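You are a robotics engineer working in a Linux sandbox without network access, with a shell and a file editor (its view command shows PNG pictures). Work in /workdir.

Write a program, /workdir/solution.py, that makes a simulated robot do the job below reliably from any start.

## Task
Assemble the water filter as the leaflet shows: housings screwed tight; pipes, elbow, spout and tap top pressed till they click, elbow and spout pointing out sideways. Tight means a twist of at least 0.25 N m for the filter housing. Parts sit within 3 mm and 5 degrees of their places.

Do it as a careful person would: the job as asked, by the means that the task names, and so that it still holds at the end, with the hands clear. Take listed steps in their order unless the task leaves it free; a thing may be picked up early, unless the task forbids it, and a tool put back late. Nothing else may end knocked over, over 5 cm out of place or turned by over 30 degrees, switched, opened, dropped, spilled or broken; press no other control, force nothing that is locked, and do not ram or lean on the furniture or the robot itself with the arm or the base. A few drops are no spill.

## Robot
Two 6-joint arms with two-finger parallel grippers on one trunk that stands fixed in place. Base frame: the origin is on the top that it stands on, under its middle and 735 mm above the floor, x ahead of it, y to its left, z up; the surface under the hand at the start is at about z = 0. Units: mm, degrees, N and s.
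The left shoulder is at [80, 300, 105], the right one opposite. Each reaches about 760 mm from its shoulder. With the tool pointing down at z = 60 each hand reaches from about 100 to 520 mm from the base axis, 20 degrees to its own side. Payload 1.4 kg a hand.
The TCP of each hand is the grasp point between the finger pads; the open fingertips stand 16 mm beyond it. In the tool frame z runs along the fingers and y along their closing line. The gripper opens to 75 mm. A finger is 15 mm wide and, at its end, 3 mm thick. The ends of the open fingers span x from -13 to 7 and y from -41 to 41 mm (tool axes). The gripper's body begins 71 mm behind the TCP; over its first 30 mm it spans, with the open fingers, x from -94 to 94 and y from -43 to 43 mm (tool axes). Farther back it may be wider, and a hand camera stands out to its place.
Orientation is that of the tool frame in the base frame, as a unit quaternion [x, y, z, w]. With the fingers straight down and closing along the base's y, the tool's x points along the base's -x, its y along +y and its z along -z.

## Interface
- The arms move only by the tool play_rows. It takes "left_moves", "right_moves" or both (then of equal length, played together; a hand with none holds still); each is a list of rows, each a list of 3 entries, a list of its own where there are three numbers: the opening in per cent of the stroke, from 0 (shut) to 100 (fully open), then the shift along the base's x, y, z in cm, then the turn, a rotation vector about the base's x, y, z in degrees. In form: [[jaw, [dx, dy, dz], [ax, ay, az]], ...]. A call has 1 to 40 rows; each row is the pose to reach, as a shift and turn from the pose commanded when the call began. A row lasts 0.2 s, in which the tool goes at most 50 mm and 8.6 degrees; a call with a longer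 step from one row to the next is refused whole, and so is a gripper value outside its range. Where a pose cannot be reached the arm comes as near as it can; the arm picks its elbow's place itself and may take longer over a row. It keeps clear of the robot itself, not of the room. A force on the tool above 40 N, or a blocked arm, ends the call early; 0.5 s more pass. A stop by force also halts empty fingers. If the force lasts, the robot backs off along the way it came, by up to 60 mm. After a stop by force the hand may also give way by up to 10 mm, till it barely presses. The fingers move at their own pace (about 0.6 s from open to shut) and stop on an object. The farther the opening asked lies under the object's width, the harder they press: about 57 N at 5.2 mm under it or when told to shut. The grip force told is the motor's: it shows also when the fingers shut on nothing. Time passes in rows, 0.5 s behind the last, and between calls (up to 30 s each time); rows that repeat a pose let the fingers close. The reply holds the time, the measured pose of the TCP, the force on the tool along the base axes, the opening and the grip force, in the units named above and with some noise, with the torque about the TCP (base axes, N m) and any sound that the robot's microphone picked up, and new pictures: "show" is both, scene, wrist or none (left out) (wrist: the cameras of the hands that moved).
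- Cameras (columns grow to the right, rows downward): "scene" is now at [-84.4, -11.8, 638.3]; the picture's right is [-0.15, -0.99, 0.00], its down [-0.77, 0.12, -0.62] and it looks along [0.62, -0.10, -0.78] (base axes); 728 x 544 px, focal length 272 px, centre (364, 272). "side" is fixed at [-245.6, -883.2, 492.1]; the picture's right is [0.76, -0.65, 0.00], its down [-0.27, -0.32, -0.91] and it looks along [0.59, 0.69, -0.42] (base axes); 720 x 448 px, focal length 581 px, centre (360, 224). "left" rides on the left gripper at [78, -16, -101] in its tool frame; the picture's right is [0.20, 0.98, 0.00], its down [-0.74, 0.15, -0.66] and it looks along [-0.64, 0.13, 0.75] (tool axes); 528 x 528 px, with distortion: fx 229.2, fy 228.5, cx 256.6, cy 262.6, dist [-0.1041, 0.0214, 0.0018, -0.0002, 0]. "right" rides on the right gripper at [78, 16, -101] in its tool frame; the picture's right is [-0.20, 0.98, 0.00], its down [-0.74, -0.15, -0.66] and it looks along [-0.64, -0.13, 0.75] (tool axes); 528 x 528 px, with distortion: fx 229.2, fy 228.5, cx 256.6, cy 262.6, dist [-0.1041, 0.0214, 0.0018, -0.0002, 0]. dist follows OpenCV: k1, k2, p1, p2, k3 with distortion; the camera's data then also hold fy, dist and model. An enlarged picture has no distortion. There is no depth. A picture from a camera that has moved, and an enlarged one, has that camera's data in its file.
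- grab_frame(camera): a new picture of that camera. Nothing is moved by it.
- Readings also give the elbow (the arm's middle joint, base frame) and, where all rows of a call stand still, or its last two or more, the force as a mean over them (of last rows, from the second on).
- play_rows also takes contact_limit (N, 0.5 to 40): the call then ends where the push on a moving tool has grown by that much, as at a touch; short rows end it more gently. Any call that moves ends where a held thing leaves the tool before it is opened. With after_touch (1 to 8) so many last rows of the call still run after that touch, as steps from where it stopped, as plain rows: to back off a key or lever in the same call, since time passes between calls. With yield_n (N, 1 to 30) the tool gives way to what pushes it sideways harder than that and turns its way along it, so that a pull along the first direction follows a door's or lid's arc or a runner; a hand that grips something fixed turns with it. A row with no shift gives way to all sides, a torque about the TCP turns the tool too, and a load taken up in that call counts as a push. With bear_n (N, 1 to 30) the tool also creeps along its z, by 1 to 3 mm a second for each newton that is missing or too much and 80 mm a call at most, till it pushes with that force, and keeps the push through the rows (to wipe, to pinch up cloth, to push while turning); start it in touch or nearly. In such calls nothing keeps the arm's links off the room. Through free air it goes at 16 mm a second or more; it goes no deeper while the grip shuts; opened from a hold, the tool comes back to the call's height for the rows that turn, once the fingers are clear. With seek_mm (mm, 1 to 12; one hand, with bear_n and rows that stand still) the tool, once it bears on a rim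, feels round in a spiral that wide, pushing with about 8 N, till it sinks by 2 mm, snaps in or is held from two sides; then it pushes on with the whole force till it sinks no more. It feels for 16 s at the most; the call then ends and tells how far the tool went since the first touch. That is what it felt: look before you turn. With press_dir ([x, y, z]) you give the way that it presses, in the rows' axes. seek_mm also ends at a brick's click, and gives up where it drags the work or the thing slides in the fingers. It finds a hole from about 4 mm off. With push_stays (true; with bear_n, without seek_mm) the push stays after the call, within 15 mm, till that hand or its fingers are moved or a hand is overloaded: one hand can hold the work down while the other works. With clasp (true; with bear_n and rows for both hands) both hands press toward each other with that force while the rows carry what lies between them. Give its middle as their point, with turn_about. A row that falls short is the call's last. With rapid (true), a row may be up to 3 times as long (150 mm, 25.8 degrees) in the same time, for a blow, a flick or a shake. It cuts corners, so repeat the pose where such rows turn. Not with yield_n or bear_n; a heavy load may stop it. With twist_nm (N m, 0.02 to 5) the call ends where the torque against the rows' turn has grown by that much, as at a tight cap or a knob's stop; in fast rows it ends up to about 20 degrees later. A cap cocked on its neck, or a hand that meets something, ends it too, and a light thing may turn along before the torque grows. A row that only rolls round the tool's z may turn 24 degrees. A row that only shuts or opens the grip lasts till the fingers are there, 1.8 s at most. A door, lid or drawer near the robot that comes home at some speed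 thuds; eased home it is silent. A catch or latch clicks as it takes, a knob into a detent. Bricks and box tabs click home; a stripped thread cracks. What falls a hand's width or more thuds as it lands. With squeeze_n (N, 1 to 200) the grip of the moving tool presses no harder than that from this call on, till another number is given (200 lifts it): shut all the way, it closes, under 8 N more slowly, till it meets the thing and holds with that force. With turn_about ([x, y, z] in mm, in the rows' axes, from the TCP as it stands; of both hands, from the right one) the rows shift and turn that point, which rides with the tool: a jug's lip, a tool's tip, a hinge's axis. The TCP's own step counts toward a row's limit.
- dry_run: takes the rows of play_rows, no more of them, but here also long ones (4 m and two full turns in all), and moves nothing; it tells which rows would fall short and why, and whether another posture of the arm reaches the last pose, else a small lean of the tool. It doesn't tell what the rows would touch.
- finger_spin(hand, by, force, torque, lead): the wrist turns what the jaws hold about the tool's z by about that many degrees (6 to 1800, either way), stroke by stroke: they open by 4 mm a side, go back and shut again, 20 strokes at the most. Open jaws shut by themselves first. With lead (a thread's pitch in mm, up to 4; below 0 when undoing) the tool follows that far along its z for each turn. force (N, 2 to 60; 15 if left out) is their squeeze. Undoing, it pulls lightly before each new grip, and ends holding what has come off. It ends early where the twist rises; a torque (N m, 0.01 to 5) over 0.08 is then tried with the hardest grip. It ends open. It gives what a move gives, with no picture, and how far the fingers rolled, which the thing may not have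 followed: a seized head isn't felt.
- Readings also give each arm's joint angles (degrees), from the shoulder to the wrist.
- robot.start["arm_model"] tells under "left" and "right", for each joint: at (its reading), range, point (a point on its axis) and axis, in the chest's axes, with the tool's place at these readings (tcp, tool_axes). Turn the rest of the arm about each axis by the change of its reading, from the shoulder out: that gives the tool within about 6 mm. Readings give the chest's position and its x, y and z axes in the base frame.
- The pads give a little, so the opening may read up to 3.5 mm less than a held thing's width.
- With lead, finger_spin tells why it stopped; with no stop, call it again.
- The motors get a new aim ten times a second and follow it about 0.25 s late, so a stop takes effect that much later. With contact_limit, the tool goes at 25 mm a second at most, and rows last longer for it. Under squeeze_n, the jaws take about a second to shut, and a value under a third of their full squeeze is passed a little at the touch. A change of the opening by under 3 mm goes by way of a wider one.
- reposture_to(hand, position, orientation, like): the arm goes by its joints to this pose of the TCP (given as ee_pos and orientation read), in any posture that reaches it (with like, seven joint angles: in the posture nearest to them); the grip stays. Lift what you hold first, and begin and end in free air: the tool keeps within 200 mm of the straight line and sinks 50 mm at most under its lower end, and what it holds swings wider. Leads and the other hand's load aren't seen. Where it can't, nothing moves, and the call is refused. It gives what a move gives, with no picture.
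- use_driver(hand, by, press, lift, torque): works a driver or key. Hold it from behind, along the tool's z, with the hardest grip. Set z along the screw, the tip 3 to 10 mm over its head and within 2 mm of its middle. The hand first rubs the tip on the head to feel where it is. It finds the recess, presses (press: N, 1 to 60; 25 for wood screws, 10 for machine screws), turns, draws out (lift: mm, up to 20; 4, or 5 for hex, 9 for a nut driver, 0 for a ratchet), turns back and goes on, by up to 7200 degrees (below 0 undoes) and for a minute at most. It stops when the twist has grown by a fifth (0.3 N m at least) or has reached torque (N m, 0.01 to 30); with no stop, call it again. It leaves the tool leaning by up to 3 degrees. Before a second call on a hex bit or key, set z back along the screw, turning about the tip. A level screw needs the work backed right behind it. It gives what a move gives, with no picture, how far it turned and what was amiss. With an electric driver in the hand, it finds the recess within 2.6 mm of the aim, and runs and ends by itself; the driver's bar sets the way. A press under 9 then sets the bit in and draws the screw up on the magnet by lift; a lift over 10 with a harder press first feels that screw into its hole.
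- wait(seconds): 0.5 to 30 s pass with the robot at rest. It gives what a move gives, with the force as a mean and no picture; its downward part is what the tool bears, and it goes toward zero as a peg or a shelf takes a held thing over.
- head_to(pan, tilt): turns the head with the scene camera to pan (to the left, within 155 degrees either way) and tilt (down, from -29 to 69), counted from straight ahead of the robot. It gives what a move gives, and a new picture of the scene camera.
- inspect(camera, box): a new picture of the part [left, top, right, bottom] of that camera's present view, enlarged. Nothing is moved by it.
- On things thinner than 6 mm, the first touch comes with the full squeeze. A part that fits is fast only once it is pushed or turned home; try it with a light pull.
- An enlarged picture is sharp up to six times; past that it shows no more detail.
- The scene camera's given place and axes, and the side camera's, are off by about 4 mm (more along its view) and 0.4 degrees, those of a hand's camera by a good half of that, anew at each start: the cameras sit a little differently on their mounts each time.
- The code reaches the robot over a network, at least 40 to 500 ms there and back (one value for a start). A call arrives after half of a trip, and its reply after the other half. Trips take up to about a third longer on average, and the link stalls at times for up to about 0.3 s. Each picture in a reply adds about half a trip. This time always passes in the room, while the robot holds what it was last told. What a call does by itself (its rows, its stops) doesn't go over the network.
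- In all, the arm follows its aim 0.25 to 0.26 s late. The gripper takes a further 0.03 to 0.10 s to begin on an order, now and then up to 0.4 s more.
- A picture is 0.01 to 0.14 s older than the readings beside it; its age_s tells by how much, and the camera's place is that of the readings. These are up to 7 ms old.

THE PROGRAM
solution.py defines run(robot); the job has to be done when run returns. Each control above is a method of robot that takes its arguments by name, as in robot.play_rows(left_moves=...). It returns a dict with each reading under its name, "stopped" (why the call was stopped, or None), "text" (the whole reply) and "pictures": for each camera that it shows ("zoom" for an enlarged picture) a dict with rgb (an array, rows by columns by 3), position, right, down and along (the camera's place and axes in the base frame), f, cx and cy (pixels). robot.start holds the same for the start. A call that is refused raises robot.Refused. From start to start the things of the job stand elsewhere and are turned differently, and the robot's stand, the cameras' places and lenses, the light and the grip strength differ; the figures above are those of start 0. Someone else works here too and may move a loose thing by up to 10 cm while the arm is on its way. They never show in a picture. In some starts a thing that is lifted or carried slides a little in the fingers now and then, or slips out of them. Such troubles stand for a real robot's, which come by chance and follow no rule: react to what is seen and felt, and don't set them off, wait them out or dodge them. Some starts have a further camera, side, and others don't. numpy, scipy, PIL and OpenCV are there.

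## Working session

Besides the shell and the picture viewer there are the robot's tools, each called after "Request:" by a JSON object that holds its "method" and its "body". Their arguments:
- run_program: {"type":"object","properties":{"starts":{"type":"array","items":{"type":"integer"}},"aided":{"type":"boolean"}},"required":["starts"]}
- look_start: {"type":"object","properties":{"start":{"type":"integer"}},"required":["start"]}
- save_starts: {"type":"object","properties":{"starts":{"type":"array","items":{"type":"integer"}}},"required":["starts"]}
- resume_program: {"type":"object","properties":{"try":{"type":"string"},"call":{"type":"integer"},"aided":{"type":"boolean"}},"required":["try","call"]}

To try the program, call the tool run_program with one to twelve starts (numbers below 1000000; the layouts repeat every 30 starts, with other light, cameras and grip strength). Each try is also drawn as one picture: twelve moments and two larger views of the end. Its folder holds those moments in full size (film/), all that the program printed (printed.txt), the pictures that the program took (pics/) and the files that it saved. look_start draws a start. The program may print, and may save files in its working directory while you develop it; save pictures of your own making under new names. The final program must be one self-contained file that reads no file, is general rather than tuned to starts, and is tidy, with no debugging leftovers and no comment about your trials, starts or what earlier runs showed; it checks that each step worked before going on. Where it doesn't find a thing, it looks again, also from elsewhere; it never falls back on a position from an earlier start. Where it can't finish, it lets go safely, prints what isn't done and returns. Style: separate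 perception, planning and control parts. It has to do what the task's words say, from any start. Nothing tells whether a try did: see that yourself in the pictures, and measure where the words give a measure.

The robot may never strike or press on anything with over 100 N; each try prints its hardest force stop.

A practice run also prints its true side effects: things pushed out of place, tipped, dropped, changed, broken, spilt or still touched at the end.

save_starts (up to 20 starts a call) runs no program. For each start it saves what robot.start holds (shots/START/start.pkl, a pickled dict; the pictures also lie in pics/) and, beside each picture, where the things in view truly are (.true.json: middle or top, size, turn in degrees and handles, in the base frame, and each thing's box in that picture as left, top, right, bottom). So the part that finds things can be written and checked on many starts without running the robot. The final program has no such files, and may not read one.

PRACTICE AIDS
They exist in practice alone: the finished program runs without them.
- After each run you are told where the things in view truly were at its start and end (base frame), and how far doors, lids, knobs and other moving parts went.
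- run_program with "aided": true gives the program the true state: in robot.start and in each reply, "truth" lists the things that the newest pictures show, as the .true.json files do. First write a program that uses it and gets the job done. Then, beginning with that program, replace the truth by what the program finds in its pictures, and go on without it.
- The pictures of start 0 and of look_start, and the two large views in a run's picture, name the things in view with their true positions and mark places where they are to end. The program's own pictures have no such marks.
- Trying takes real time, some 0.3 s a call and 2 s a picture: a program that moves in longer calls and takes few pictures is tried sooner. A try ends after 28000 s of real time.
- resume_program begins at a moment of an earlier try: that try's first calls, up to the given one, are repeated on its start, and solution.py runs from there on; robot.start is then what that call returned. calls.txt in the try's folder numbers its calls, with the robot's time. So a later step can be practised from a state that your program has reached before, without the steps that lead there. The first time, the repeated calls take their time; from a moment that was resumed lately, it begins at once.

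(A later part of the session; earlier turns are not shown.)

```bash
cd /workdir && cat src/s30_vision.py
```

```text
from s25_catalogue import *  #DEV

# ======================================================================================
# PERCEPTION, LOW LEVEL: pictures, their edges and colours, and fitting shapes to them.
# ======================================================================================

BINS = 8


def ramp(value, low, high):
    return np.clip((value - low) / (high - low), 0.0, 1.0)


class View:
    """One picture with its camera. T (camera to world) may be replaced by a better estimate."""

    def __init__(self, picture, white=(1.0, 1.0, 1.0)):
        self.rgb = np.ascontiguousarray(picture["rgb"])
        u, _, vt = np.linalg.svd(np.stack([picture["right"], picture["down"], picture["along"]], 1))
        self.told = pose(u @ vt, picture["position"])
        self.T = self.told.copy()
        self.f = np.array([picture["f"], picture.get("fy", picture["f"])], float)
        self.centre = np.array([picture["cx"], picture["cy"]], float) - 0.5
        self.dist = np.asarray(picture.get("dist", np.zeros(5)), float)
        self.size = np.array(self.rgb.shape[1::-1])
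        self.white = np.asarray(white, np.float32)
        self.screens, self.blur = [], 1.0
        self._made = {}

    @property
    def eye(self):
        return self.T[:3, 3]

    def halved(self):
        """The same view with half as many pixels each way."""
        half = copy.copy(self)
        half.size, half.f, half.centre, half._made = self.size // 2, self.f / 2, (self.centre - 0.5) / 2, {}
        half.rgb = cv2.resize(self.rgb[:half.size[1] * 2, :half.size[0] * 2], tuple(half.size.tolist()),
                              interpolation=cv2.INTER_AREA)
        half.blur = 0.6
        return half

    def project(self, points):
        c = (points - self.T[:3, 3]) @ self.T[:3, :3]
        p = c[..., :2] / np.maximum(c[..., 2:], 1e-3)
        if self.dist.any():
            p = np.clip(p, -50.0, 50.0)
            k1, k2, p1, p2, _ = self.dist
            x, y = p[..., 0], p[..., 1]
            r2 = x * x + y * y
            scale = 1 + r2 * (k1 + k2 * r2)
            p = np.stack([x * scale + 2 * p1 * x * y + p2 * (r2 + 2 * x * x),
                          y * scale + 2 * p2 * x * y + p1 * (r2 + 2 * y * y)], -1)
        return p * self.f + self.centre

    def rays(self, pixels):
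        p = (np.asarray(pixels, float).reshape(-1, 2) - self.centre) / self.f
        if self.dist.any():
            p = cv2.undistortPoints(p[:, None], np.eye(3), self.dist)[:, 0]
        return unit(np.c_[p, np.ones(len(p))]) @ self.T[:3, :3].T

    def on_plane(self, pixels, height):
        rays = self.rays(pixels)
        return self.eye + rays * ((height - self.eye[2]) / np.minimum(rays[:, 2], -1e-3))[:, None]

    def pixel_size(self, point):
        """Millimetres per pixel at a point."""
        return max((point - self.eye) @ self.T[:3, 2], 20.0) / self.f[0]

    def table_scale(self):
        """Millimetres per pixel where the middle of the picture meets the table."""
        return min(self.pixel_size(self.on_plane(self.size / 2, 0.0)[0]), 1500.0 / self.f[0])

    def inside(self, pixels, border=2):
        return ((pixels > border) & (pixels < self.size - 1 - border)).all(-1)

    def hidden(self, points, screens=()):
        """Which points are behind the robot (self.screens) or behind further solids."""
        out = np.zeros(len(points), bool)
        for screen in list(self.screens) + list(screens):
            out |= screen.hide(points, self.eye)
        return out

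    def covered(self, solids, grow=2):
        """The mask of the pixels in which solids appear."""
        mask = np.zeros(self.rgb.shape[:2], np.uint8)
        for hull in (hull for solid in solids for hull in solid.hulls()):
            if ((hull - self.eye) @ self.T[:3, 2]).min() > 5.0:
                cv2.fillConvexPoly(mask, cv2.convexHull(self.project(hull).clip(-9e3, 9e3).round().astype(np.int32)), 1)
        return cv2.dilate(mask, np.ones((2 * grow + 1,) * 2, np.uint8)) > 0

    def made(self, key, make):
        if key not in self._made:
            self._made[key] = make()
        return self._made[key]

    def release(self, name):
        self._made = {key: value for key, value in self._made.items() if key[0] != name}

    def colours(self):
        return self.made("colours", lambda: cv2.GaussianBlur(self.rgb.astype(np.float32), (0, 0), self.blur) / self.white)

    def gradients(self):
        def make():
            colours = self.colours()
            scale = 0.125 / math.sqrt(3) / (cv2.blur(colours, (7, 7)) + 14.0)
            vivid = (2.0 * np.eye(3) - 1.0 / 3.0).astype(np.float32)
            return tuple(cv2.transform(cv2.Sobel(colours, cv2.CV_32F, dx, 1 - dx) * scale, vivid) for dx in (1, 0))
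        return self.made("gradients", make)

    def tint(self, tint):
        return tint_likeness(self.colours(), tint)

    def edge_maps(self, spread):
        """For each direction of the normal, how strong an edge lies within spread pixels."""
        def crests():
            gx, gy = self.gradients()
            xx, yy, xy = (cv2.GaussianBlur(cv2.transform(p, np.ones((1, 3), np.float32)), (0, 0), 1.0)
                          for p in (gx * gx, gy * gy, gx * gy))
            size, twice = cv2.cartToPolar(xx - yy, 2 * xy)
            strength = np.sqrt(size)
            nx, ny = cv2.polarToCart(np.full_like(twice, 1.5), twice / 2)
            x, y = np.meshgrid(*(np.arange(n, dtype=np.float32) for n in self.size))
            beside = np.maximum(*(cv2.remap(strength, x + s * nx, y + s * ny, cv2.INTER_LINEAR) for s in (1, -1)))
            return np.where(strength >= beside, saturate(strength), 0.0).astype(np.float32), twice

        def make():
            strength, twice = crests()
            disc = cv2.getStructuringElement(cv2.MORPH_ELLIPSE, (2 * spread + 1,) * 2)
            maps = np.empty((BINS,) + strength.shape, np.uint8)
            for k in range(BINS):
                match = strength * ramp(np.cos(twice - np.float32(2 * math.pi * k / BINS)), 0.55, 0.88)
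                maps[k] = cv2.blur(cv2.dilate((255 * match).astype(np.uint8), disc), (spread + 1 | 1,) * 2)
            return maps
        return self.made(("edges", spread), make)


def saturate(strength):
    """Edge contrast (log brightness per pixel) as a share from 0 to 1."""
    square = np.maximum(strength - 0.004, 0.0) ** 2
    return square / (square + 0.016 ** 2)


def tint_likeness(colours, tint):
    """How well white-balanced colours (..., 3) suit a tint, from 0 to 1."""
    r, g, b = (colours[..., k] + 4.0 for k in range(3))
    if tint == RED:
        return ramp(r / np.maximum(g, b), 1.45, 2.0) * ramp(g / b, 1.75, 1.4)
    if tint == GREEN:
        return ramp(g / np.maximum(r, b), 1.15, 1.45)
    if tint == BLUE:
        return ramp(b / r, 1.35, 1.9) * ramp(b / g, 1.1, 1.3)
    if tint == ORANGE:
        return ramp(r / g, 1.35, 1.6) * ramp(g / b, 1.4, 1.8)
    if tint in (ANY, CHROME):
        return np.ones_like(r)
    neutral = ramp(r / b, 1.42, 1.22) * ramp(b / r, 1.6, 1.3) * ramp(g / np.maximum(r, b), 1.25, 1.1)
    if tint == WHITE:
        return neutral * ramp(g, 35.0, 70.0)
    if tint == BLACK:
        return neutral * ramp(g, 95.0, 60.0)
    return neutral


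def sample(image, pixels):
    pixels = pixels.astype(np.float32)
    return cv2.remap(image, pixels[..., 0], pixels[..., 1], cv2.INTER_LINEAR, borderMode=cv2.BORDER_REPLICATE)


class Outline:
    """The visible edge points of a shape in a view; with screens None, also those hidden or out of the picture."""

    def __init__(self, view, shape, T, screens=(), spacing=5.0):
        size = view.pixel_size(apply(T, shape.middle))
        step = 2.0 ** (round(2 * math.log2(np.clip(spacing * size, 0.7, 8.0))) / 2)
        local, tangents, outward, tints, bounds = shape.outline(apply(inverse(T), view.eye), step)
        points, R = apply(T, local), T[:3, :3]
        around = view.project(points[:, None] + 0.1 * np.r_[np.zeros((1, 3)), np.eye(3)])
        pixels, slopes = around[:, 0], (around[:, 1:] - around[:, :1]) / 0.1
        along = np.einsum("nk,nkj->nj", tangents @ R.T, slopes)
        normals = unit(np.c_[along[:, 1], -along[:, 0]])
        pull = np.einsum("nkj,nj->nk", slopes, normals)
        flip = np.where(np.sum(pull * (outward @ R.T), 1) < 0, -1.0, 1.0)[:, None]
        weights = np.clip(norm(along) * size, 0.15, 1.0)
        keep = (points - view.eye) @ view.T[:3, 2] > 10.0
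        if screens is not None:
            keep &= view.inside(pixels)
            keep[keep] = ~view.hidden(points[keep] + 1.5 * unit(view.eye - points[keep]), screens)
        self.view, self.size, self.step = view, size, step
        self.share = weights[keep].sum() / max(weights.sum(), 1e-6)
        self.local, self.points, self.pixels = local[keep], points[keep], pixels[keep]
        self.normals, self.pull = (normals * flip)[keep], (pull * flip)[keep]
        shaded = (tints == WHITE) & (norm(points - view.eye) < 140.0)
        self.tints, self.bounds, self.weights = np.where(shaded, NEUTRAL, tints)[keep], bounds[keep], weights[keep]

    def __len__(self):
        return len(self.pixels)

    def edges(self, span):
        """Edge crests along each normal within span pixels: offsets and how far they can be trusted."""
        shiny = (self.tints == CHROME) & self.bounds
        beyond = 3 + round(2.5 / self.size) if shiny.any() else 0
        steps, count = np.arange(-span - 1, span + 2 + beyond), 2 * span + 1
        pixels = self.pixels[:, None] + steps[:, None] * self.normals[:, None]
        gx, gy = (sample(g, pixels) for g in self.view.gradients())
        nx, ny = (self.normals[:, k, None, None].astype(np.float32) for k in (0, 1))
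        across, along = norm(gx * nx + gy * ny), norm(gx * ny - gy * nx)
        before, here, after = (across[:, k:k + count] for k in range(3))
        crest = (here > before) & (here >= after)
        offsets = steps[1:count + 1] + crest * (after - before) / np.maximum(2 * (2 * here - before - after), 1e-9)
        trust = crest * saturate(here) * ramp(along[:, 1:count + 1] / (here + 1e-9), 0.9, 0.4)
        if beyond:
            # Chrome is full of mirrored edges: its true border has a calm background beside it.
            unrest = np.max([across[shiny, k:k + count] for k in range(4, beyond + 3)], 0)
            trust[shiny] *= 0.15 + 0.85 * ramp(unrest / (here[shiny] + 0.01), 1.1, 0.45)
        tints = set(self.tints.tolist()) - {ANY, CHROME}
        if tints:
            colours = sample(self.view.colours(), pixels[:, 1:count + 1] - 2.0 * self.normals[:, None])
            for tint in tints:
                rows = self.tints == tint
                trust[rows] *= 0.15 + 0.85 * tint_likeness(colours[rows], tint)
        return offsets, trust

    def support(self, slack=1.5):
        """For each point, how well an edge of the picture runs through it."""
        if not len(self):
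            return np.zeros(0)
        offsets, trust = self.edges(int(2 * slack) + 1)
        return (trust * np.exp(-0.5 * (offsets / slack) ** 2)).max(1)

    def lengths(self):
        """The length (mm) that each point stands for; inner edges count for less."""
        return self.weights * np.where(self.bounds, 1.0, 0.6) * self.step

    def rate(self, support):
        """From the support of each point (..., n) to a share. The weakest third of the outline, by place
        or by direction, counts extra, so that a mere pair of straight lines does not pass for a part."""
        lengths, offsets = self.lengths(), self.pixels - self.pixels.mean(0)
        axis = np.linalg.eigh(offsets.T @ offsets)[1][:, 1]
        along = offsets @ axis
        place = np.minimum(3 * (along - along.min()) / (np.ptp(along) + 1e-6), 2).astype(int)
        way = np.round(np.arctan2(self.normals @ axis, self.normals @ (-axis[1], axis[0])) / math.pi * 3).astype(int) % 3
        groups = np.c_[np.ones(len(self)), np.eye(3)[place], np.eye(3)[way]] * lengths[:, None]
        groups = groups[:, groups.sum(0) > 0.07 * lengths.sum()]
        shares = support @ (groups / (groups.sum(0) + 0.5)).astype(np.float32)
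        return (0.6 * shares[..., 0] + 0.4 * shares.min(-1)) * lengths.sum() / (lengths.sum() + 8.0)

    def tally(self, slack=1.5):
        """The length (mm) of the outline that lies on edges, and its whole visible length."""
        if len(self) < 4:
            return np.zeros(2)
        return np.array([self.rate(self.support(slack)), 1.0]) * self.lengths().sum()

    def search(self, shifts, maps):
        """The score on a view's edge maps for each shift (pixels) of the whole outline."""
        if len(self) < 4:
            return np.zeros(len(shifts))
        bins = np.round(np.arctan2(self.normals[:, 1], self.normals[:, 0]) / math.pi * BINS).astype(np.int32) % BINS
        width, height = self.view.size
        x, y = (np.round(self.pixels[:, k]).astype(np.int32) + np.round(shifts[:, k, None]).astype(np.int32)
                for k in (0, 1))
        found = maps.reshape(-1)[(bins * height + y.clip(0, height - 1)) * width + x.clip(0, width - 1)]
        found[(x < 0) | (x >= width) | (y < 0) | (y >= height)] = 60
        return self.rate(found) / 255


def information(shift_mm, turn_deg, axes=np.eye(3)):
    """Inverse covariance of a pose step from standard deviations along and about the given axes."""
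    out = np.zeros((6, 6))
    out[:3, :3] = axes @ np.diag(np.broadcast_to(shift_mm, 3).astype(float) ** -2) @ axes.T
    out[3:, 3:] = axes @ np.diag((np.broadcast_to(turn_deg, 3) * DEG) ** -2) @ axes.T
    return out


def fit_pose(T, outlines_at, expected, firmness, widths=(6.0, 3.0, 1.5, 1.0)):
    """Moves the pose T till the outlines that it gives lie on edges, held toward the expected pose.
    Returns the pose and the information that the pictures gave."""
    gained = np.zeros((6, 6))
    for width in widths:
        terms = []
        for outline in outlines_at(T):
            if len(outline) > 3:
                slopes = np.c_[outline.pull, np.cross(outline.points - T[:3, 3], outline.pull)]
                terms.append((slopes, outline.weights) + outline.edges(int(2.5 * width) + 2))
        if not terms:
            break
        slopes, weights, offsets, trust = (np.concatenate(v) for v in zip(*terms))
        rows, columns = np.nonzero(trust > 0.02)
        offsets, trust = offsets[rows, columns], trust[rows, columns]
        step, away = np.zeros(6), difference(T, expected)
        for sigma in width * np.array([1.0, 1.0, 0.8, 0.8, 0.65, 0.65]):
            belief = trust * np.exp(-0.5 * ((offsets - (slopes @ step)[rows]) / sigma) ** 2)
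            total = np.bincount(rows, belief, len(slopes))
            aim = np.bincount(rows, belief * offsets, len(slopes)) / (total + 1e-9)
            weighted = slopes.T * (weights * total / (total + 0.15) / (2.0 * sigma) ** 2)
            gained = weighted @ slopes
            step = np.linalg.solve(gained + firmness, weighted @ aim - firmness @ away)
        T = nudged(T, step)
    return T, gained
```

```bash
cd /workdir && cat src/s40_finding.py
```

```text
from s30_vision import *  #DEV

# ======================================================================================
# PERCEPTION, HIGH LEVEL: the model of the table, and finding things in pictures.
# ======================================================================================

FAINT = 0.68


class Part:
    """One part: loose, held, or in a place on the base. T is its pose in the robot's frame.
    finished: nothing is left to do to it. wound: by how much it has been screwed on."""

    def __init__(self, kind, T, doubtful=False):
        self.kind, self.T, self.doubtful, self.place, self.held = kind, T, doubtful, None, False
        self.finished, self.wound = False, 0.0

    @property
    def middle(self):
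        return apply(self.T, self.kind.shape.middle)

    def solid(self):
        return self.kind.body.moved(self.T)

    def screen(self):
        return self.kind.shape.opaque.moved(self.T)


class World:
    """What is known of the things on the table.
    refuted: (kind, point) of sightings that a close look did not bear out. shunned: tool poses that gave trouble."""

    def __init__(self, board):
        self.board, self.base, self.parts = board, None, []
        self.refuted, self.shunned = [], []
        self.fixed = [TABLE_BLOCK] + KEEP_OUT + [solid.moved(board) for solid in BOARD_SOLIDS]
        self.floors = [TABLE_BLOCK, self.fixed[1 + len(ROBOT_SOLIDS)]]
        self.fittings = ROBOT_SOLIDS + [solid.moved(board) for solid in BOARD_SOLIDS[1:-2]]

    def set_base(self, T):
        self.base = T
        for part in self.parts:
            if part.place is not None:
                part.T = T @ part.place

    def standing(self, without=()):
        return [part for part in self.parts if not part.held and part not in without]

    def loose(self, kind=None):
        return [part for part in self.standing() if part.place is None and kind in (None, part.kind)]

    def base_solids(self):
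        return [] if self.base is None else [BASE_BLOCK.moved(self.base), BASE.rods.moved(self.base)]

    def obstacles(self, without=()):
        return Obstacles(self.fixed + self.base_solids() + [part.solid() for part in self.standing(without)])

    def screens(self, without=(), base=True):
        """The solids that can hide something."""
        solids = [part.screen() for part in self.standing(without)]
        return solids + self.fittings[-4:] + (self.base_solids() if base else [])

    def floor(self, points):
        """The height of the table or of the board under points."""
        low, high = BOARD_BLOCK.bounds()
        local = points[..., :2] - self.board[:2, 3]
        return BOARD_TOP * ((local > low[:2]) & (local < high[:2])).all(-1)

    def over_base(self, points):
        return (np.abs(apply(inverse(self.base), points)[..., :2]) < BASE_BLOCK.bounds()[1][:2]).all(-1)

    def socket_under(self, part):
        """The pose of a loose part that stands in a socket of the base, turned as it is; None if it does not."""
        local = inverse(self.base) @ part.T
        for socket in SPARE_SOCKETS.get(part.kind, []):
            if norm((local - socket)[:3, 3] * (1.0, 1.0, 0.5)) < 7.0 and local[2, 2] > 0.9:
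                return self.base @ socket @ turn(2, math.atan2(local[1, 0] - local[0, 1], local[0, 0] + local[1, 1]))

    def settled(self, part):
        """The pose in which a part comes to rest when it is let go in a socket or just over the table."""
        socketed, T = self.socket_under(part), part.kind.levelled(part.T)
        if socketed is not None:
            return socketed
        return lifted(T, (self.floor(part.middle) - apply(T, part.kind.corners)[:, 2].min()) * EZ)

    def on_table(self, points):
        local = points[..., :2] - self.board[:2, 3]
        return (points[..., 0] > 20.0) & (local[..., 0] < 370.0) & (np.abs(local[..., 1]) < TABLE_HALF_WIDTH)


def from_above(view, height, low, high, step):
    """The colours of a level plane as a map (rows along x), and where on it each cell lies."""
    x, y = np.meshgrid(np.arange(low[0], high[0], step), np.arange(low[1], high[1], step), indexing="ij")
    cells = np.stack([x, y, np.full_like(x, height)], -1)
    return sample(view.colours(), view.project(cells)), cells


def rough_board(view):
    """The board is the tan rectangle on the grey table."""
    colours, cells = from_above(view, BOARD_TOP, (60, -1000), (700, 1000), 4.0)
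    tan = np.log((colours[..., 0] + 5) / (colours[..., 2] + 5))
    tan = np.where(np.abs(tan) > 0.55, 0.0, tan).astype(np.float32)
    low, high = BOARD_BLOCK.bounds()
    rim, depth, width = 10, 70, round((high[1] - low[1]) / 4)
    pattern = np.full((rim + depth, width + 2 * rim), -1.0, np.float32)
    pattern[rim:, rim:-rim] = 0.0
    pattern[rim:, rim:-rim] = -pattern.sum() / (depth * width)
    match = cv2.filter2D(tan, -1, pattern, anchor=(0, 0))[:-rim - depth, :-width - 2 * rim]
    row, column = np.unravel_index(match.argmax(), match.shape)
    return pose(position=cells[row + rim, column + rim] - (low[0] + 2, low[1] + 2, 0))


def white_balance(view, board):
    """The leaflet's paper tells the colour of the light."""
    across, up = np.meshgrid(np.linspace(-430, -30, 40), np.linspace(0.05, 0.6, 12))
    paper = np.stack([177 + 153 * up, across, 264 * up], -1).reshape(1, -1, 3)
    colours = sample(view.colours(), view.project(apply(board, paper[0]))[None])[0]
    white = np.median(colours[colours.sum(1) >= np.median(colours.sum(1))], 0)
    return np.clip(white / white[1], 0.85, 1.15)


def measure_board(views, rough):
    """Fits the board, which is level and square to the robot. Returns its pose and the correction of the camera."""
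    seen, _ = fit_pose(rough, lambda T: [Outline(v, BOARD, T) for v in views], rough, information(12.0, 0.6),
                       widths=(14.0, 9.0, 6.0, 3.0, 1.5, 1.0))
    eye = pose(position=views[0].eye)
    board = eye @ pose(seen[:3, :3].T) @ inverse(eye) @ seen
    board[2, 3] = BOARD_TOP
    return board, board @ inverse(seen)


def quality(outlines, slack=1.5):
    """The share of outlines that lies on edges, and the evidence (mm of edge) that this gives."""
    found, length = sum(outline.tally(slack) for outline in outlines) + np.array([0.0, 1e-6])
    return found / length, found - 0.3 * length


def base_guesses(view, world):
    """Likely poses of the base, a white slab with dark necks, in a view of the whole table."""
    step, size = 4.0, 101
    top = world.board[:3, 3] + (0, 0, BASE_HEIGHT)
    colours, cells = from_above(view, top[2], top[:2] - (400, 700), top[:2] + (370, 700), step)
    white = np.log(colours.min(-1) + 10) + np.log(0.6 + 0.4 * tint_likeness(colours, NEUTRAL))
    flat = cells.reshape(-1, 3)
    unseen = view.covered(world.fittings[:6]).astype(np.float32)
    unseen = (sample(unseen, view.project(cells)) > 0) | ~world.on_table(flat).reshape(white.shape)
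    white = np.where(unseen, np.median(white[~unseen]), white).astype(np.float32)
    grid = np.stack(np.meshgrid(*[(np.arange(size) - size // 2) * step] * 2, indexing="ij"), -1)
    guesses = []
    for yaw in np.arange(0, 360, 5) * DEG:
        local = grid @ turn(2, yaw)[:2, :2]
        border = (np.abs(local) - (165, 70)).max(-1)
        necks = np.min([norm(local - xy) for xy in NECKS], 0) < 22
        light, dark = (border < -3) & ~necks, (border > 8) & (border < 28)
        pattern = light / light.sum() - 0.6 * dark / dark.sum() - 0.4 * necks / necks.sum()
        match = cv2.filter2D(white, -1, pattern.astype(np.float32), borderType=cv2.BORDER_REPLICATE)
        guesses.append((match.max(), pose(position=flat[match.argmax()]) @ turn(2, yaw)))
    guesses.sort(key=lambda guess: -guess[0])
    chosen = []
    for _, T in guesses:
        if all(norm(difference(T, C) * (1, 1, 1, 150, 150, 150)) > 35 for C in chosen):
            chosen.append(T)
    return chosen[:4] + [chosen[0] @ turn(2, math.pi)]


def fit_base(views, world, T, firmness, widths):
    screens = world.screens(base=False)
    outlines_at = lambda T: [Outline(view, BASE, T, screens) for view in views]
    T, gained = fit_pose(T, outlines_at, T, firmness, widths)
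    return T, gained, quality(outlines_at(T))


def find_base(wide, views, world):
    """The pose of the base, or None."""
    firmness, halves = information((15.0, 15.0, 2.0), (1.2, 1.2, 5.0)), [view.halved() for view in views]
    fits = [fit_base(halves, world, T, firmness, (8.0, 5.0, 3.0, 1.5)) for T in base_guesses(wide, world)]
    T, _, (share, _) = fit_base(views, world, max(fits, key=lambda fit: fit[2][1])[0], firmness, (3.0, 1.5, 1.0))
    return T if share > 0.4 else None


@functools.lru_cache(maxsize=None)
def attitudes(kind):
    """The ways in which a loose part may be turned about its middle, closely enough for a search:
    the number of the rest or lean, the rotation, and the height of the middle."""
    shape, chosen = search_shape(kind), []
    count = 4 * int(np.clip(round(shape.reach / 6), 3, 15))
    for group, rest in enumerate(kind.rests[:1] if kind is SPOUT else kind.rests + kind.leans):
        for T in turn(2, np.arange(count) * 2 * math.pi / count) @ rest @ pose(position=-shape.middle):
            if all(kind.apart(T, C)[1] > 1.2 * math.pi / count for g, C, _ in chosen if g == group):
                chosen.append((group, T, -apply(T, shape.skin)[:, 2].min()))
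    return chosen


def search_shape(kind):
    return SPOUT_STEM if kind is SPOUT else kind.shape


def search_maps(view, kind, known):
    """The view's edges as far as they could be those of the part."""
    maps = view.edge_maps(2)
    if kind.colour in (RED, GREEN, BLUE, ORANGE):
        width = 2 * round((9.0 if kind is PIPE else 1.0) / view.table_scale()) + 5
        likeness = np.where(known, 0.0, view.tint(kind.colour)).astype(np.float32)
        maps = (maps * (0.2 + 0.8 * cv2.dilate(likeness, np.ones((width, width), np.uint8)))).astype(np.uint8)
    return np.where(known, np.uint8(70), maps)


def standing_at(view, world, attitude, pixel):
    """The pose of a part that has its middle at a pixel and stands on the base, the board or the table."""
    _, T, height = attitude
    high = view.on_plane(pixel, height + world.base[2, 3])[0]
    if world.over_base(high):
        return lifted(T, high)
    return lifted(T, view.on_plane(pixel, height + world.floor(view.on_plane(pixel, height + BOARD_TOP)[0]))[0])


def likely_spots(view, kind, world, known, region, count):
    """Where the part's outline fits the view's edges best: scores and points. known and region are masks."""
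    shape, maps = search_shape(kind), search_maps(view, kind, known)
    width = max(3, round(min(shape.reach, 32.0) / view.table_scale()))
    density = lambda mask: cv2.blur((mask & ~known).astype(np.float32), (2 * width + 1,) * 2)
    if kind.colour in (RED, GREEN, BLUE, ORANGE):
        region = region & (density(view.tint(kind.colour) > 0.5) > 0.03)
    else:
        region = region & (density(maps.max(0) > 110) > 0.1) & (density(view.tint(kind.colour) > 0.5) > 0.2)
    stride = 2 if shape.reach < 40 else 3
    pixels = np.argwhere(region[::stride, ::stride])[:, ::-1] * stride
    cells = (pixels // 122) @ (1, 100)
    scores, choices, ways = np.zeros(len(pixels)), np.zeros(len(pixels), int), attitudes(kind)
    for name in np.unique(cells):
        members = np.nonzero(cells == name)[0]
        centre = pixels[members].mean(0).round()
        for k, way in enumerate(ways):
            outline = Outline(view, shape, standing_at(view, world, way, centre), None, max(3.5, shape.reach / 10))
            found = outline.search(pixels[members] - centre, maps)
            choices[members[found > scores[members]]] = k
            scores[members] = np.maximum(scores[members], found)
    spots = []
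    while len(spots) < count and len(scores) and scores.max() > 0.3:
        k = scores.argmax()
        spots.append((scores[k], apply(standing_at(view, world, ways[choices[k]], pixels[k]), shape.middle)))
        scores[norm(pixels - pixels[k]) < 0.5 * width + 2] = 0.0
    return spots


def come_to_rest(kind, T, eye, ground):
    """The part moved along the line of sight to the lowest place where it is clear of the ground."""
    skin = apply(T, kind.shape.skin)
    skin = skin[np.argsort(skin[:, 2])[:300]] if kind is not SPOUT else skin[::3]
    ray = eye - skin.mean(0)
    ray = ray / max(ray[2], 0.2 * norm(ray))
    rises = -skin[:, 2].min() / ray[2] + np.arange(0.0, 62.0, 2.0)
    for lot in (rises[:12], rises[12:]):
        gaps = ground.gaps(skin + lot[:, None, None] * ray, far=2.0).min(1)
        if gaps.max() > -1.2:
            k = np.argmax(gaps > -1.2)
            return lifted(T, ray * (lot[k] - gaps[k]))
    return lifted(T, ray * (rises[0] + BOARD_TOP))


def best_views(views, point, reach, count):
    """The views that have a point farthest inside them."""
    room = [min(view.project(point).min(), (view.size - view.project(point)).min()) * view.pixel_size(point)
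            - 200.0 * view.hidden(point[None])[0] for view in views]
    return [views[k] for k in np.argsort(room)[::-1][:count] if room[k] > -0.5 * reach - 200.0]


def fit_resting(view, kind, T, ground, screens, tilt, widths=((3.0, 2.0), (1.5, 1.0)), shape=None):
    """Fits a part that rests on the ground, tilting it by about so many degrees: its pose and its quality."""
    shape = shape or kind.shape
    centred = pose(position=shape.middle)
    outlines_at = lambda M: [Outline(view, shape, M @ inverse(centred), screens)]
    expected = T
    for stage in widths:
        M = come_to_rest(kind, T, view.eye, ground) @ centred
        firmness = information((8.0, 8.0, 1.5), 1.0, frame_along(view.eye - M[:3, 3]))
        firmness[3:, 3:] = information(1.0, (tilt, tilt, 15.0))[3:, 3:]
        T = fit_pose(M, outlines_at, pose(expected[:3, :3], M[:3, 3]), firmness, stage)[0] @ inverse(centred)
    outlines = outlines_at(T @ centred)
    share, evidence = quality(outlines)
    sunk = ground.gaps(apply(T, kind.hull)).min()
    doubt = min(1.0, outlines[0].share / 0.3) * ramp(sunk, -8.0, -4.0)
    return T, share * doubt, min(evidence, evidence * doubt)


def level_if_it_fits(view, kind, fit, ground, screens):
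    """A fit in which the part lies flat, unless the one given is clearly better."""
    if fit[0] is None or kind.apart(kind.levelled(fit[0]), fit[0])[1] > 22 * DEG:
        return fit
    T, share, evidence = fit_resting(view, kind, kind.levelled(fit[0]), ground, screens, 0.3)
    return (T, max(share, fit[1]), max(evidence, fit[2])) if share > 0.9 * fit[1] else fit


def turn_spout(view, T, ground, screens):
    """With its stem found, tries the spout's hook all the way round."""
    maps, tried = view.edge_maps(3), []
    shifts = np.array(list(itertools.product(range(-6, 7, 2), repeat=2)))
    for roll in np.arange(0, 360, 12) * DEG:
        rolled = T @ turn(2, roll)
        for pitch in {0.0, math.asin(np.clip(-rolled[2, 0] * 0.42 - rolled[2, 2], 0.0, 1.0))}:
            C = nudged(rolled, np.r_[0, 0, 0, pitch * unit(np.cross(rolled[:3, 2], EZ))])
            tried.append((Outline(view, SPOUT.shape, C, screens).search(shifts, maps).max(), C))
    tried.sort(key=lambda entry: -entry[0])
    return max((fit_resting(view, SPOUT, C, ground, screens, 8.0, ((6.0, 3.0), (2.0, 1.2))) for _, C in tried[:4]),
               key=lambda fit: fit[2])


def coarsened(view, scale):
    """The view halved until a pixel on the table is about so many millimetres wide."""
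    while view.table_scale() < scale:
        view = view.halved()
    return view


class Finder:
    """Looks for parts in a set of views, and on top of the base only if told to."""

    def __init__(self, views, world, on_base=False):
        self.views, self.world, self.on_base = views, world, bool(on_base)
        self.small = [coarsened(view, 0.9) for view in views]

    def spots(self, kind, count, known, near):
        found = []
        for view in self.small:
            grid = np.stack(np.meshgrid(*(np.arange(0, n, 4) for n in view.size)), -1)
            region = self.world.on_table(view.on_plane(grid, 25.0))
            if near is not None:
                region &= norm(np.cross(view.rays(grid), near[0] - view.eye)) < near[1]
            region = np.kron(region.reshape(grid.shape[:2]), np.ones((4, 4), bool))[:view.size[1], :view.size[0]]
            if region.any():
                found += likely_spots(view, kind, self.world, view.covered(known + view.screens, 1), region, count)
        chosen = []
        for _, point in sorted(found, key=lambda spot: -spot[0]):
            if all(norm(np.cross(unit(point - self.views[0].eye), point - c)) > 9.0 for c in chosen):
                chosen.append(point)
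        return chosen[:count]

    def identify(self, kind, point, ground, screens, known):
        """The best fit of a part round a point: pose, share of its outline seen, evidence."""
        shape = search_shape(kind)
        fits = [(None, 0.0, -1e9)]
        for view in best_views(self.views, point, shape.reach, 1):
            maps = view.made(("search", kind.name, len(known)), lambda: search_maps(view, kind, view.covered(known, 0)))
            span = np.arange(-5, 6) * max(1, round(1.3 / view.pixel_size(point)))
            shifts, centre, best = np.array(list(itertools.product(span, span))), view.project(point), {}
            for way in attitudes(kind):
                outline = Outline(view, shape, standing_at(view, self.world, way, centre), None, max(4.0, shape.reach / 7))
                found = outline.search(shifts, maps)
                best.setdefault(way[0], []).append((found.max(), centre + shifts[found.argmax()], way))
            ranked = [sorted(group, key=lambda entry: -entry[0]) for group in best.values()]
            tried = sorted((entry for group in ranked for entry in group[:2]), key=lambda entry: -entry[0])
            for score, pixel, way in tried[:4] + [entry for entry in tried[4:] if entry[2][0] == 0][:1]:
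                if score > 0.7 * tried[0][0]:
                    T, stable = standing_at(view, self.world, way, pixel), way[0] < len(kind.rests)
                    T, share, evidence = fit_resting(view, kind, T, ground, screens, 4.0 if stable else 12.0, shape=shape)
                    fits.append((T, share, evidence - (0.0 if stable else 4.0 + 0.08 * abs(evidence))))
            fit = max(fits, key=lambda fit: fit[2])
            if kind is SPOUT and fit[1] > 0.25:
                fit = turn_spout(view, fit[0], ground, screens)
            return level_if_it_fits(view, kind, fit, ground, screens) if fit[1] > 0.25 else fit
        return fits[0]

    def candidates(self, kind, count, near=None, without=()):
        """Fits of a part, best first. near: (point, radius) narrows the search."""
        world = self.world
        known = world.fittings + world.base_solids()[self.on_base:] + [part.screen() for part in world.standing(without)]
        rims = [BOARD_RIM.moved(world.board)] if kind.colour not in (RED, GREEN, BLUE, ORANGE) else []
        ground, screens = world.obstacles(without), world.screens(without)
        fits = [self.identify(kind, point, ground, screens, known) for point in self.spots(kind, count, known + rims, near)]
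        for view in self.views:
            view.release("search")
        return sorted((fit for fit in fits if fit[1] > FAINT * kind.sure), key=lambda fit: -fit[2])

    def add(self, kind, wanted, least, near=None):
        """Enters up to so many further parts of a kind into the world."""
        for T, share, _ in self.candidates(kind, 3 + 3 * wanted, near):
            part = Part(kind, T, doubtful=share < kind.sure)
            refuted = sum(k is kind and norm(point - part.middle) < 15.0 for k, point in self.world.refuted) > (not part.doubtful)
            if wanted and share > least and not refuted and not any(coincide(part, known) for known in self.world.standing()):
                part.share = share  #DEV
                self.world.parts.append(part)
                wanted -= 1

    def add_missing(self, near=None):
        """Clear sightings go first, so that a poor match of one kind cannot take the place of another."""
        for strictness in (1.0, FAINT):
            for kind, wanted in missing_parts(self.world).items():
                self.add(kind, wanted, kind.sure * strictness, near)


def coincide(part, known):
    """Whether a part would take up the room of another."""
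    if part.kind is known.kind and norm(part.middle - known.middle) < 0.7 * min(part.kind.shape.reach, 40.0):
        return True
    return (known.solid().distance(apply(part.T, part.kind.hull)) < -0.5).mean() > 0.12


def missing_parts(world):
    """How many parts of each kind are not accounted for, the most telling kinds first."""
    counts = {kind: sum(k is kind for k, _ in STEPS) - sum(part.kind is kind for part in world.parts)
              for kind in (HOUSING, RESIN, RING, ELBOW, PIPE, TAP, SEDIMENT, CARBON, SPOUT, TRIM, GUIDE)}
    return {kind: count for kind, count in counts.items() if count > 0}
```

```bash
cd /workdir && cat src/s50_calibration.py src/s65_paths.py
```

```text
from s40_finding import *  #DEV

# ======================================================================================
# PERCEPTION, CALIBRATION: where the hands truly are, learnt from what their cameras see.
# ======================================================================================

# For each arm, means and standard deviations in degrees and millimetres, six of each:
# zero offsets, flex per N m, play, gear errors, local errors, the arm's footing, the camera's mount.
ARM_ERRORS = np.array([
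    [(0, 0.55, 0.3, 0, 0, 0), (1.1,) * 6],
    [(0, 0.02, 0.14, 0.15, 0.14, 0), (0.001, 0.08, 0.1, 0.2, 0.2, 0.001)],
    [(-0.25, -0.04, 0, 0, 0, -0.14), (0.07,) * 6],
    [(0, 0, 0, 0, -0.3, 0), (0.3,) * 6],
    [(0,) * 6, (0.1, 0.1, 0.12, 0.15, 0.15, 0.15)],
    [(0, 0, 0, 0, -0.6, 0), (7, 7, 2.5, 0.6, 0.8, 0.3)],
    [(0,) * 6, (2, 2, 2, 0.25, 0.25, 0.25)]], float)
IN_RADIANS = np.array([1.0, 1.0, 1.0, DEG, DEG, DEG])
MIDDLE_POSTURE = np.array([0.0, 0.0, 1.6, 1.0, 0.0, 0.0])
USUAL_TORQUES = np.array([0.0, 4.7, 5.6, 0.0, 0.0, 0.0])
CAMERA_AT = {hand: np.array([78.2, side, -100.3]) for hand, side in CAMERA_SIDE.items()}


def small_moves(steps, about):
    """Poses from rows of shifts (mm) and turns (degrees) about a point."""
    moves = pose(Rotation.from_rotvec(steps[..., 3:] * DEG).as_matrix(), steps[..., :3] + about)
    return moves @ pose(position=-about)


def spread(shift_mm, turn_deg):
    """The covariance of a pose step."""
    return np.linalg.inv(information(shift_mm, turn_deg))


class Calibration:
    """A Kalman filter over the errors of both arms and the pose of the base.
    A posture is (joint readings, by how many degrees the motors' aims lead them)."""

    def __init__(self):
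        count = ARM_ERRORS[:, 0].size
        self.slots = {hand: np.arange(count) + k * count for k, hand in enumerate(HANDS)}
        self.base_slots = np.arange(6) + 2 * count
        self.state = np.r_[np.tile(ARM_ERRORS[:, 0].ravel(), 2), np.zeros(6)]
        self.covariance = np.diag(np.r_[np.tile(ARM_ERRORS[:, 1].ravel(), 2), np.zeros(6)] ** 2)
        self.seen_from = {hand: np.zeros(6) for hand in HANDS}

    def errors(self, hand):
        return self.state[self.slots[hand]].reshape(-1, 6)

    def local_share(self, hand, q):
        """How much of the error last seen still holds in another posture."""
        return math.exp(-norm(q - self.seen_from[hand]) / 0.6)

    def joint_errors(self, hand, posture, errors):
        q, lead = posture
        causes = np.array([np.ones(6), gravity_torques(hand, q) - USUAL_TORQUES, np.clip(lead, -1.0, 1.0),
                           np.sin(q - MIDDLE_POSTURE), np.full(6, self.local_share(hand, q))])
        return DEG * np.sum(errors[..., :5, :] * causes, -2)

    def footing(self, hand):
        return small_moves(self.errors(hand)[5], ARM_FOOT[hand])

    def mount(self, hand):
        """The frame that the camera is truly fixed in, relative to the tool."""
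        return small_moves(self.errors(hand)[6], CAMERA_AT[hand])

    def tool(self, hand, posture):
        return self.footing(hand) @ forward(hand, posture[0] + self.joint_errors(hand, posture, self.errors(hand)))

    def joints_for(self, hand, T, lead=np.zeros(6)):
        """The readings at which the tool truly has a pose."""
        q = true = solve_joints(hand, inverse(self.footing(hand)) @ T)[0]
        for _ in range(3):
            q = true - self.joint_errors(hand, (q, lead), self.errors(hand))
        return q

    def kinematics(self, hand):
        return Kinematics(hand, self.footing(hand), DEG * self.errors(hand)[0])

    def place_view(self, view, hand, posture):
        view.T = self.tool(hand, posture) @ self.mount(hand) @ inverse(forward(hand, posture[0])) @ view.told

    def sensitivity(self, hand, posture, point):
        """How a thing at a point seems to shift and turn for each of the filter's unknowns."""
        count, h = len(self.slots[hand]), 1e-3
        errors = self.errors(hand) + h * np.r_[np.zeros((1, count)), np.eye(count)].reshape(count + 1, -1, 6)
        frames = (small_moves(errors[:, 5], ARM_FOOT[hand]) @ forward(hand, posture[0] + self.joint_errors(hand, posture, errors))
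                  @ small_moves(errors[:, 6], CAMERA_AT[hand]))
        moves = frames[0] @ inverse(frames[1:])
        slopes = np.zeros((6, len(self.state)))
        slopes[:, self.slots[hand]] = np.c_[apply(moves, point) - point, log_rotation(moves[:, :3, :3])].T / h
        return slopes

    def move_on(self, hand, q):
        """Lets the local errors fade on the way to a new posture."""
        share, slots = self.local_share(hand, q), self.slots[hand][24:30]
        self.state[slots] *= share
        self.covariance[slots] *= share
        self.covariance[:, slots] *= share
        self.covariance[slots, slots] += (1 - share ** 2) * ARM_ERRORS[4, 1] ** 2
        self.seen_from[hand] = q

    def loosen_base(self, shift_mm, turn_deg):
        self.covariance[np.ix_(self.base_slots, self.base_slots)] += spread(shift_mm, turn_deg)

    def expect(self, hand, posture, point, own_spread=None):
        """Before a fit: the sensitivity, and how firmly the thing is expected where it is thought to be.
        Without a spread of its own, the thing is the base."""
        slopes = self.sensitivity(hand, posture, point)
        if own_spread is None:
            slopes[:, self.base_slots], own_spread = np.eye(6), 0.0
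        return slopes, np.linalg.inv(slopes @ self.covariance @ slopes.T + own_spread + spread(0.15, 0.04))

    def learn(self, slopes, firmness, surprise, gained):
        """After a fit: takes in by how much it moved the thing. Returns the step of the base."""
        gain = self.covariance @ slopes.T @ firmness
        self.state += gain @ surprise
        self.covariance -= gain @ (np.linalg.inv(firmness) - np.linalg.inv(firmness + gained)) @ gain.T
        step = self.state[self.base_slots].copy()
        self.state[self.base_slots] = 0.0
        return step


class Kinematics:
    """One arm with its lasting errors, good for many poses at once."""

    def __init__(self, hand, footing, offsets):
        self.hand, self.footing, self.offsets = hand, footing, offsets

    def solve(self, T):
        return solve_joints(self.hand, inverse(self.footing) @ T, self.offsets)

    def frames(self, q):
        return [self.footing @ frame for frame in link_frames(self.hand, q + self.offsets)]

    def tool(self, q):
        return self.footing @ forward(self.hand, q + self.offsets)
from s60_grasps import *  #DEV

# ======================================================================================
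# PLANNING, PATHS: moves through free air, and postures from which the hand's camera sees well.
# ======================================================================================

CRUISING_HEIGHT = 150.0


class Pathfinder:
    """Paths for one arm. load: points (tool frame) of what it carries."""

    def __init__(self, around, opening, load, random):
        self.around, self.arm, self.random = around, around.arm, random
        self.points = np.r_[hand_points(around.hand, opening), load]
        self.radii = np.r_[HAND[:, 3] + HAND[:, 5], np.ones(len(load))]

    def room(self, q):
        """For postures: the room round the arm, the hand and its load, and the height of their lowest point."""
        tools = self.arm.tool(q)
        points = apply(tools, self.points)
        gaps = np.minimum(self.around.all.gaps(points, self.radii).min(-1), self.around.arm_gaps(q))
        solved, margin = self.arm.solve(tools)
        steady = (margin > -1.5 * DEG) & (np.abs(solved - q).max(-1) < 1e-3)
        return np.where(steady, gaps, -NEVER), (points[..., 2] - self.radii).min(-1)

    def edge_cost(self, a, b, least):
        """Seconds for a straight move of the joints, more where it passes close to things or sweeps low."""
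        if not np.abs(a - b).max():
            return 0.0
        rough = apply(self.arm.tool(np.linspace(a, b, 5)), self.points[::9])
        length = norm(np.diff(rough, axis=0)).sum(0).max()
        q = np.linspace(a, b, 3 + int(length / 14))
        gaps, lowest = self.room(q)
        if gaps.min() < least:
            return NEVER
        sweep = norm(np.diff(self.arm.tool(q)[:, :2, 3], axis=0))
        low = ramp(lowest[1:], CRUISING_HEIGHT, CRUISING_HEIGHT - 60.0) @ sweep
        return 0.4 + max(length / 230.0, np.abs(a - b).max() / 0.7) + low / 90.0 + length / 12.0 * np.mean(ramp(gaps, 22.0, 0.0) ** 2)

    def path(self, start, goal):
        """Joint waypoints after the start, or None. Both ends may first be raised by the shoulder."""
        least = min(2.0, self.room(np.array([start, goal]))[0].min() - 1.0)
        direct = self.edge_cost(start, goal, least)
        if direct < 1.0 + max(np.abs(start - goal).max() / 0.6, norm(difference(*self.arm.tool(np.array([start, goal])))[:3]) / 180):
            return [goal]
        raises = np.array([(0, 0), (-6, 0), (-14, 0), (-24, 0), (-16, 10), (-34, 14)]) @ np.eye(6)[1:3] * DEG
        ups, downs = ([(self.edge_cost(end, end + r, least), end + r) for r in raises] for end in (start, goal))
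        ups, downs = ([entry for entry in side if entry[0] < NEVER] for side in (ups, downs))
        best = (direct, [goal])
        for (up, a), (down, b) in sorted(itertools.product(ups, downs), key=lambda pair: pair[0][0] + pair[1][0]):
            if up + down + np.abs(a - b).max() / 0.7 < best[0]:
                best = min(best, (up + self.edge_cost(a, b, least) + down, [a, b, goal]), key=lambda entry: entry[0])
        for _ in range(60 if best[0] >= NEVER and ups and downs else 0):
            (up, a), (down, b) = (side[self.random.integers(len(side))] for side in (ups, downs))
            via = (a + b + PARKED * self.random.uniform(0, 1)) / 2 + self.random.normal(size=6) * 0.3
            via = via.clip(JOINT_LOW + 0.1, JOINT_HIGH - 0.1)
            cost = up + down + self.edge_cost(a, via, least)
            if cost < best[0]:
                best = min(best, (cost + self.edge_cost(via, b, least), [a, via, b, goal]), key=lambda entry: entry[0])
        return best[1] if best[0] < NEVER else None

    def viewpoints(self, point, distances, screens, lowest=35.0):
        """Free postures from which the camera has a point in plain view, and the camera's places."""
        count, random, hand = 2500, self.random, self.around.hand
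        height, heading = np.arcsin(random.uniform(math.sin(lowest * DEG), 1.0, count)), random.uniform(0, 2 * math.pi, count)
        away = np.c_[np.cos(height) * np.cos(heading), np.cos(height) * np.sin(heading), np.sin(height)]
        eyes = point + away * random.uniform(*distances, (count, 1))
        sight = frame_along(unit((-0.3, -0.004 * CAMERA_SIDE[hand], 1.0)))
        facing = turn(2, heading) @ turn(1, -math.pi / 2 - height) @ turn(2, random.uniform(0, 2 * math.pi, count))
        tools = pose(facing[:, :3, :3] @ sight.T, eyes) @ pose(position=-CAMERA_AT[hand])
        q, margin = self.arm.solve(tools)
        some = np.nonzero(margin > 7 * DEG)[0][:150]
        some = some[self.room(q[some])[0] > 20.0]
        some = [k for k in some if not any(screen.hide(point[None] + 30.0 * away[k], eyes[k])[0] for screen in screens)]
        return q[some], eyes[some]


class Survey:
    """Which spots of the table still need a look from a hand. Those hidden from the head count most;
    a thorough survey takes in all the others too."""

    def __init__(self, world, head, thorough):
        x, y = np.meshgrid(np.arange(60.0, 680.0, 22.0), world.board[1, 3] + np.arange(-605.0, 606.0, 22.0))
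        cells = np.stack([x.ravel(), y.ravel(), np.zeros(x.size)], 1)
        cells[:, 2] = np.where(world.over_base(cells), world.base[2, 3], world.floor(cells)) + 12.0
        self.cells = cells[world.on_table(cells) & (world.obstacles().gaps(cells) > 6.0)]
        self.world, self.on_base, self.least = world, thorough, 1.5 if thorough else 5.0
        hidden = head.hidden(self.cells, world.screens() + world.fittings)
        self.need = np.where(hidden, 1.0, 0.12 * thorough)
        self.near = norm(self.cells[:, None] - self.cells) < 110.0

    def worth_while(self):
        return (self.near @ self.need).max() > self.least

    def next_aim(self):
        around = self.near[(self.near @ self.need).argmax()]
        aim = np.average(self.cells[around], 0, self.need[around])
        self.need[around] *= 0.6
        return aim

    def best_eye(self, aim, eyes):
        around, screens = norm(self.cells - aim) < 140.0, self.world.screens() + self.world.fittings
        hidden = [np.any([screen.hide(self.cells[around], eye) for screen in screens], 0) for eye in eyes]
        return np.argmin(np.array(hidden) @ self.need[around])

    def seen(self, view):
        clear = view.inside(view.project(self.cells), 30) & ~view.hidden(self.cells, self.world.screens() + self.world.fittings)
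        self.need[clear] *= 0.1
```

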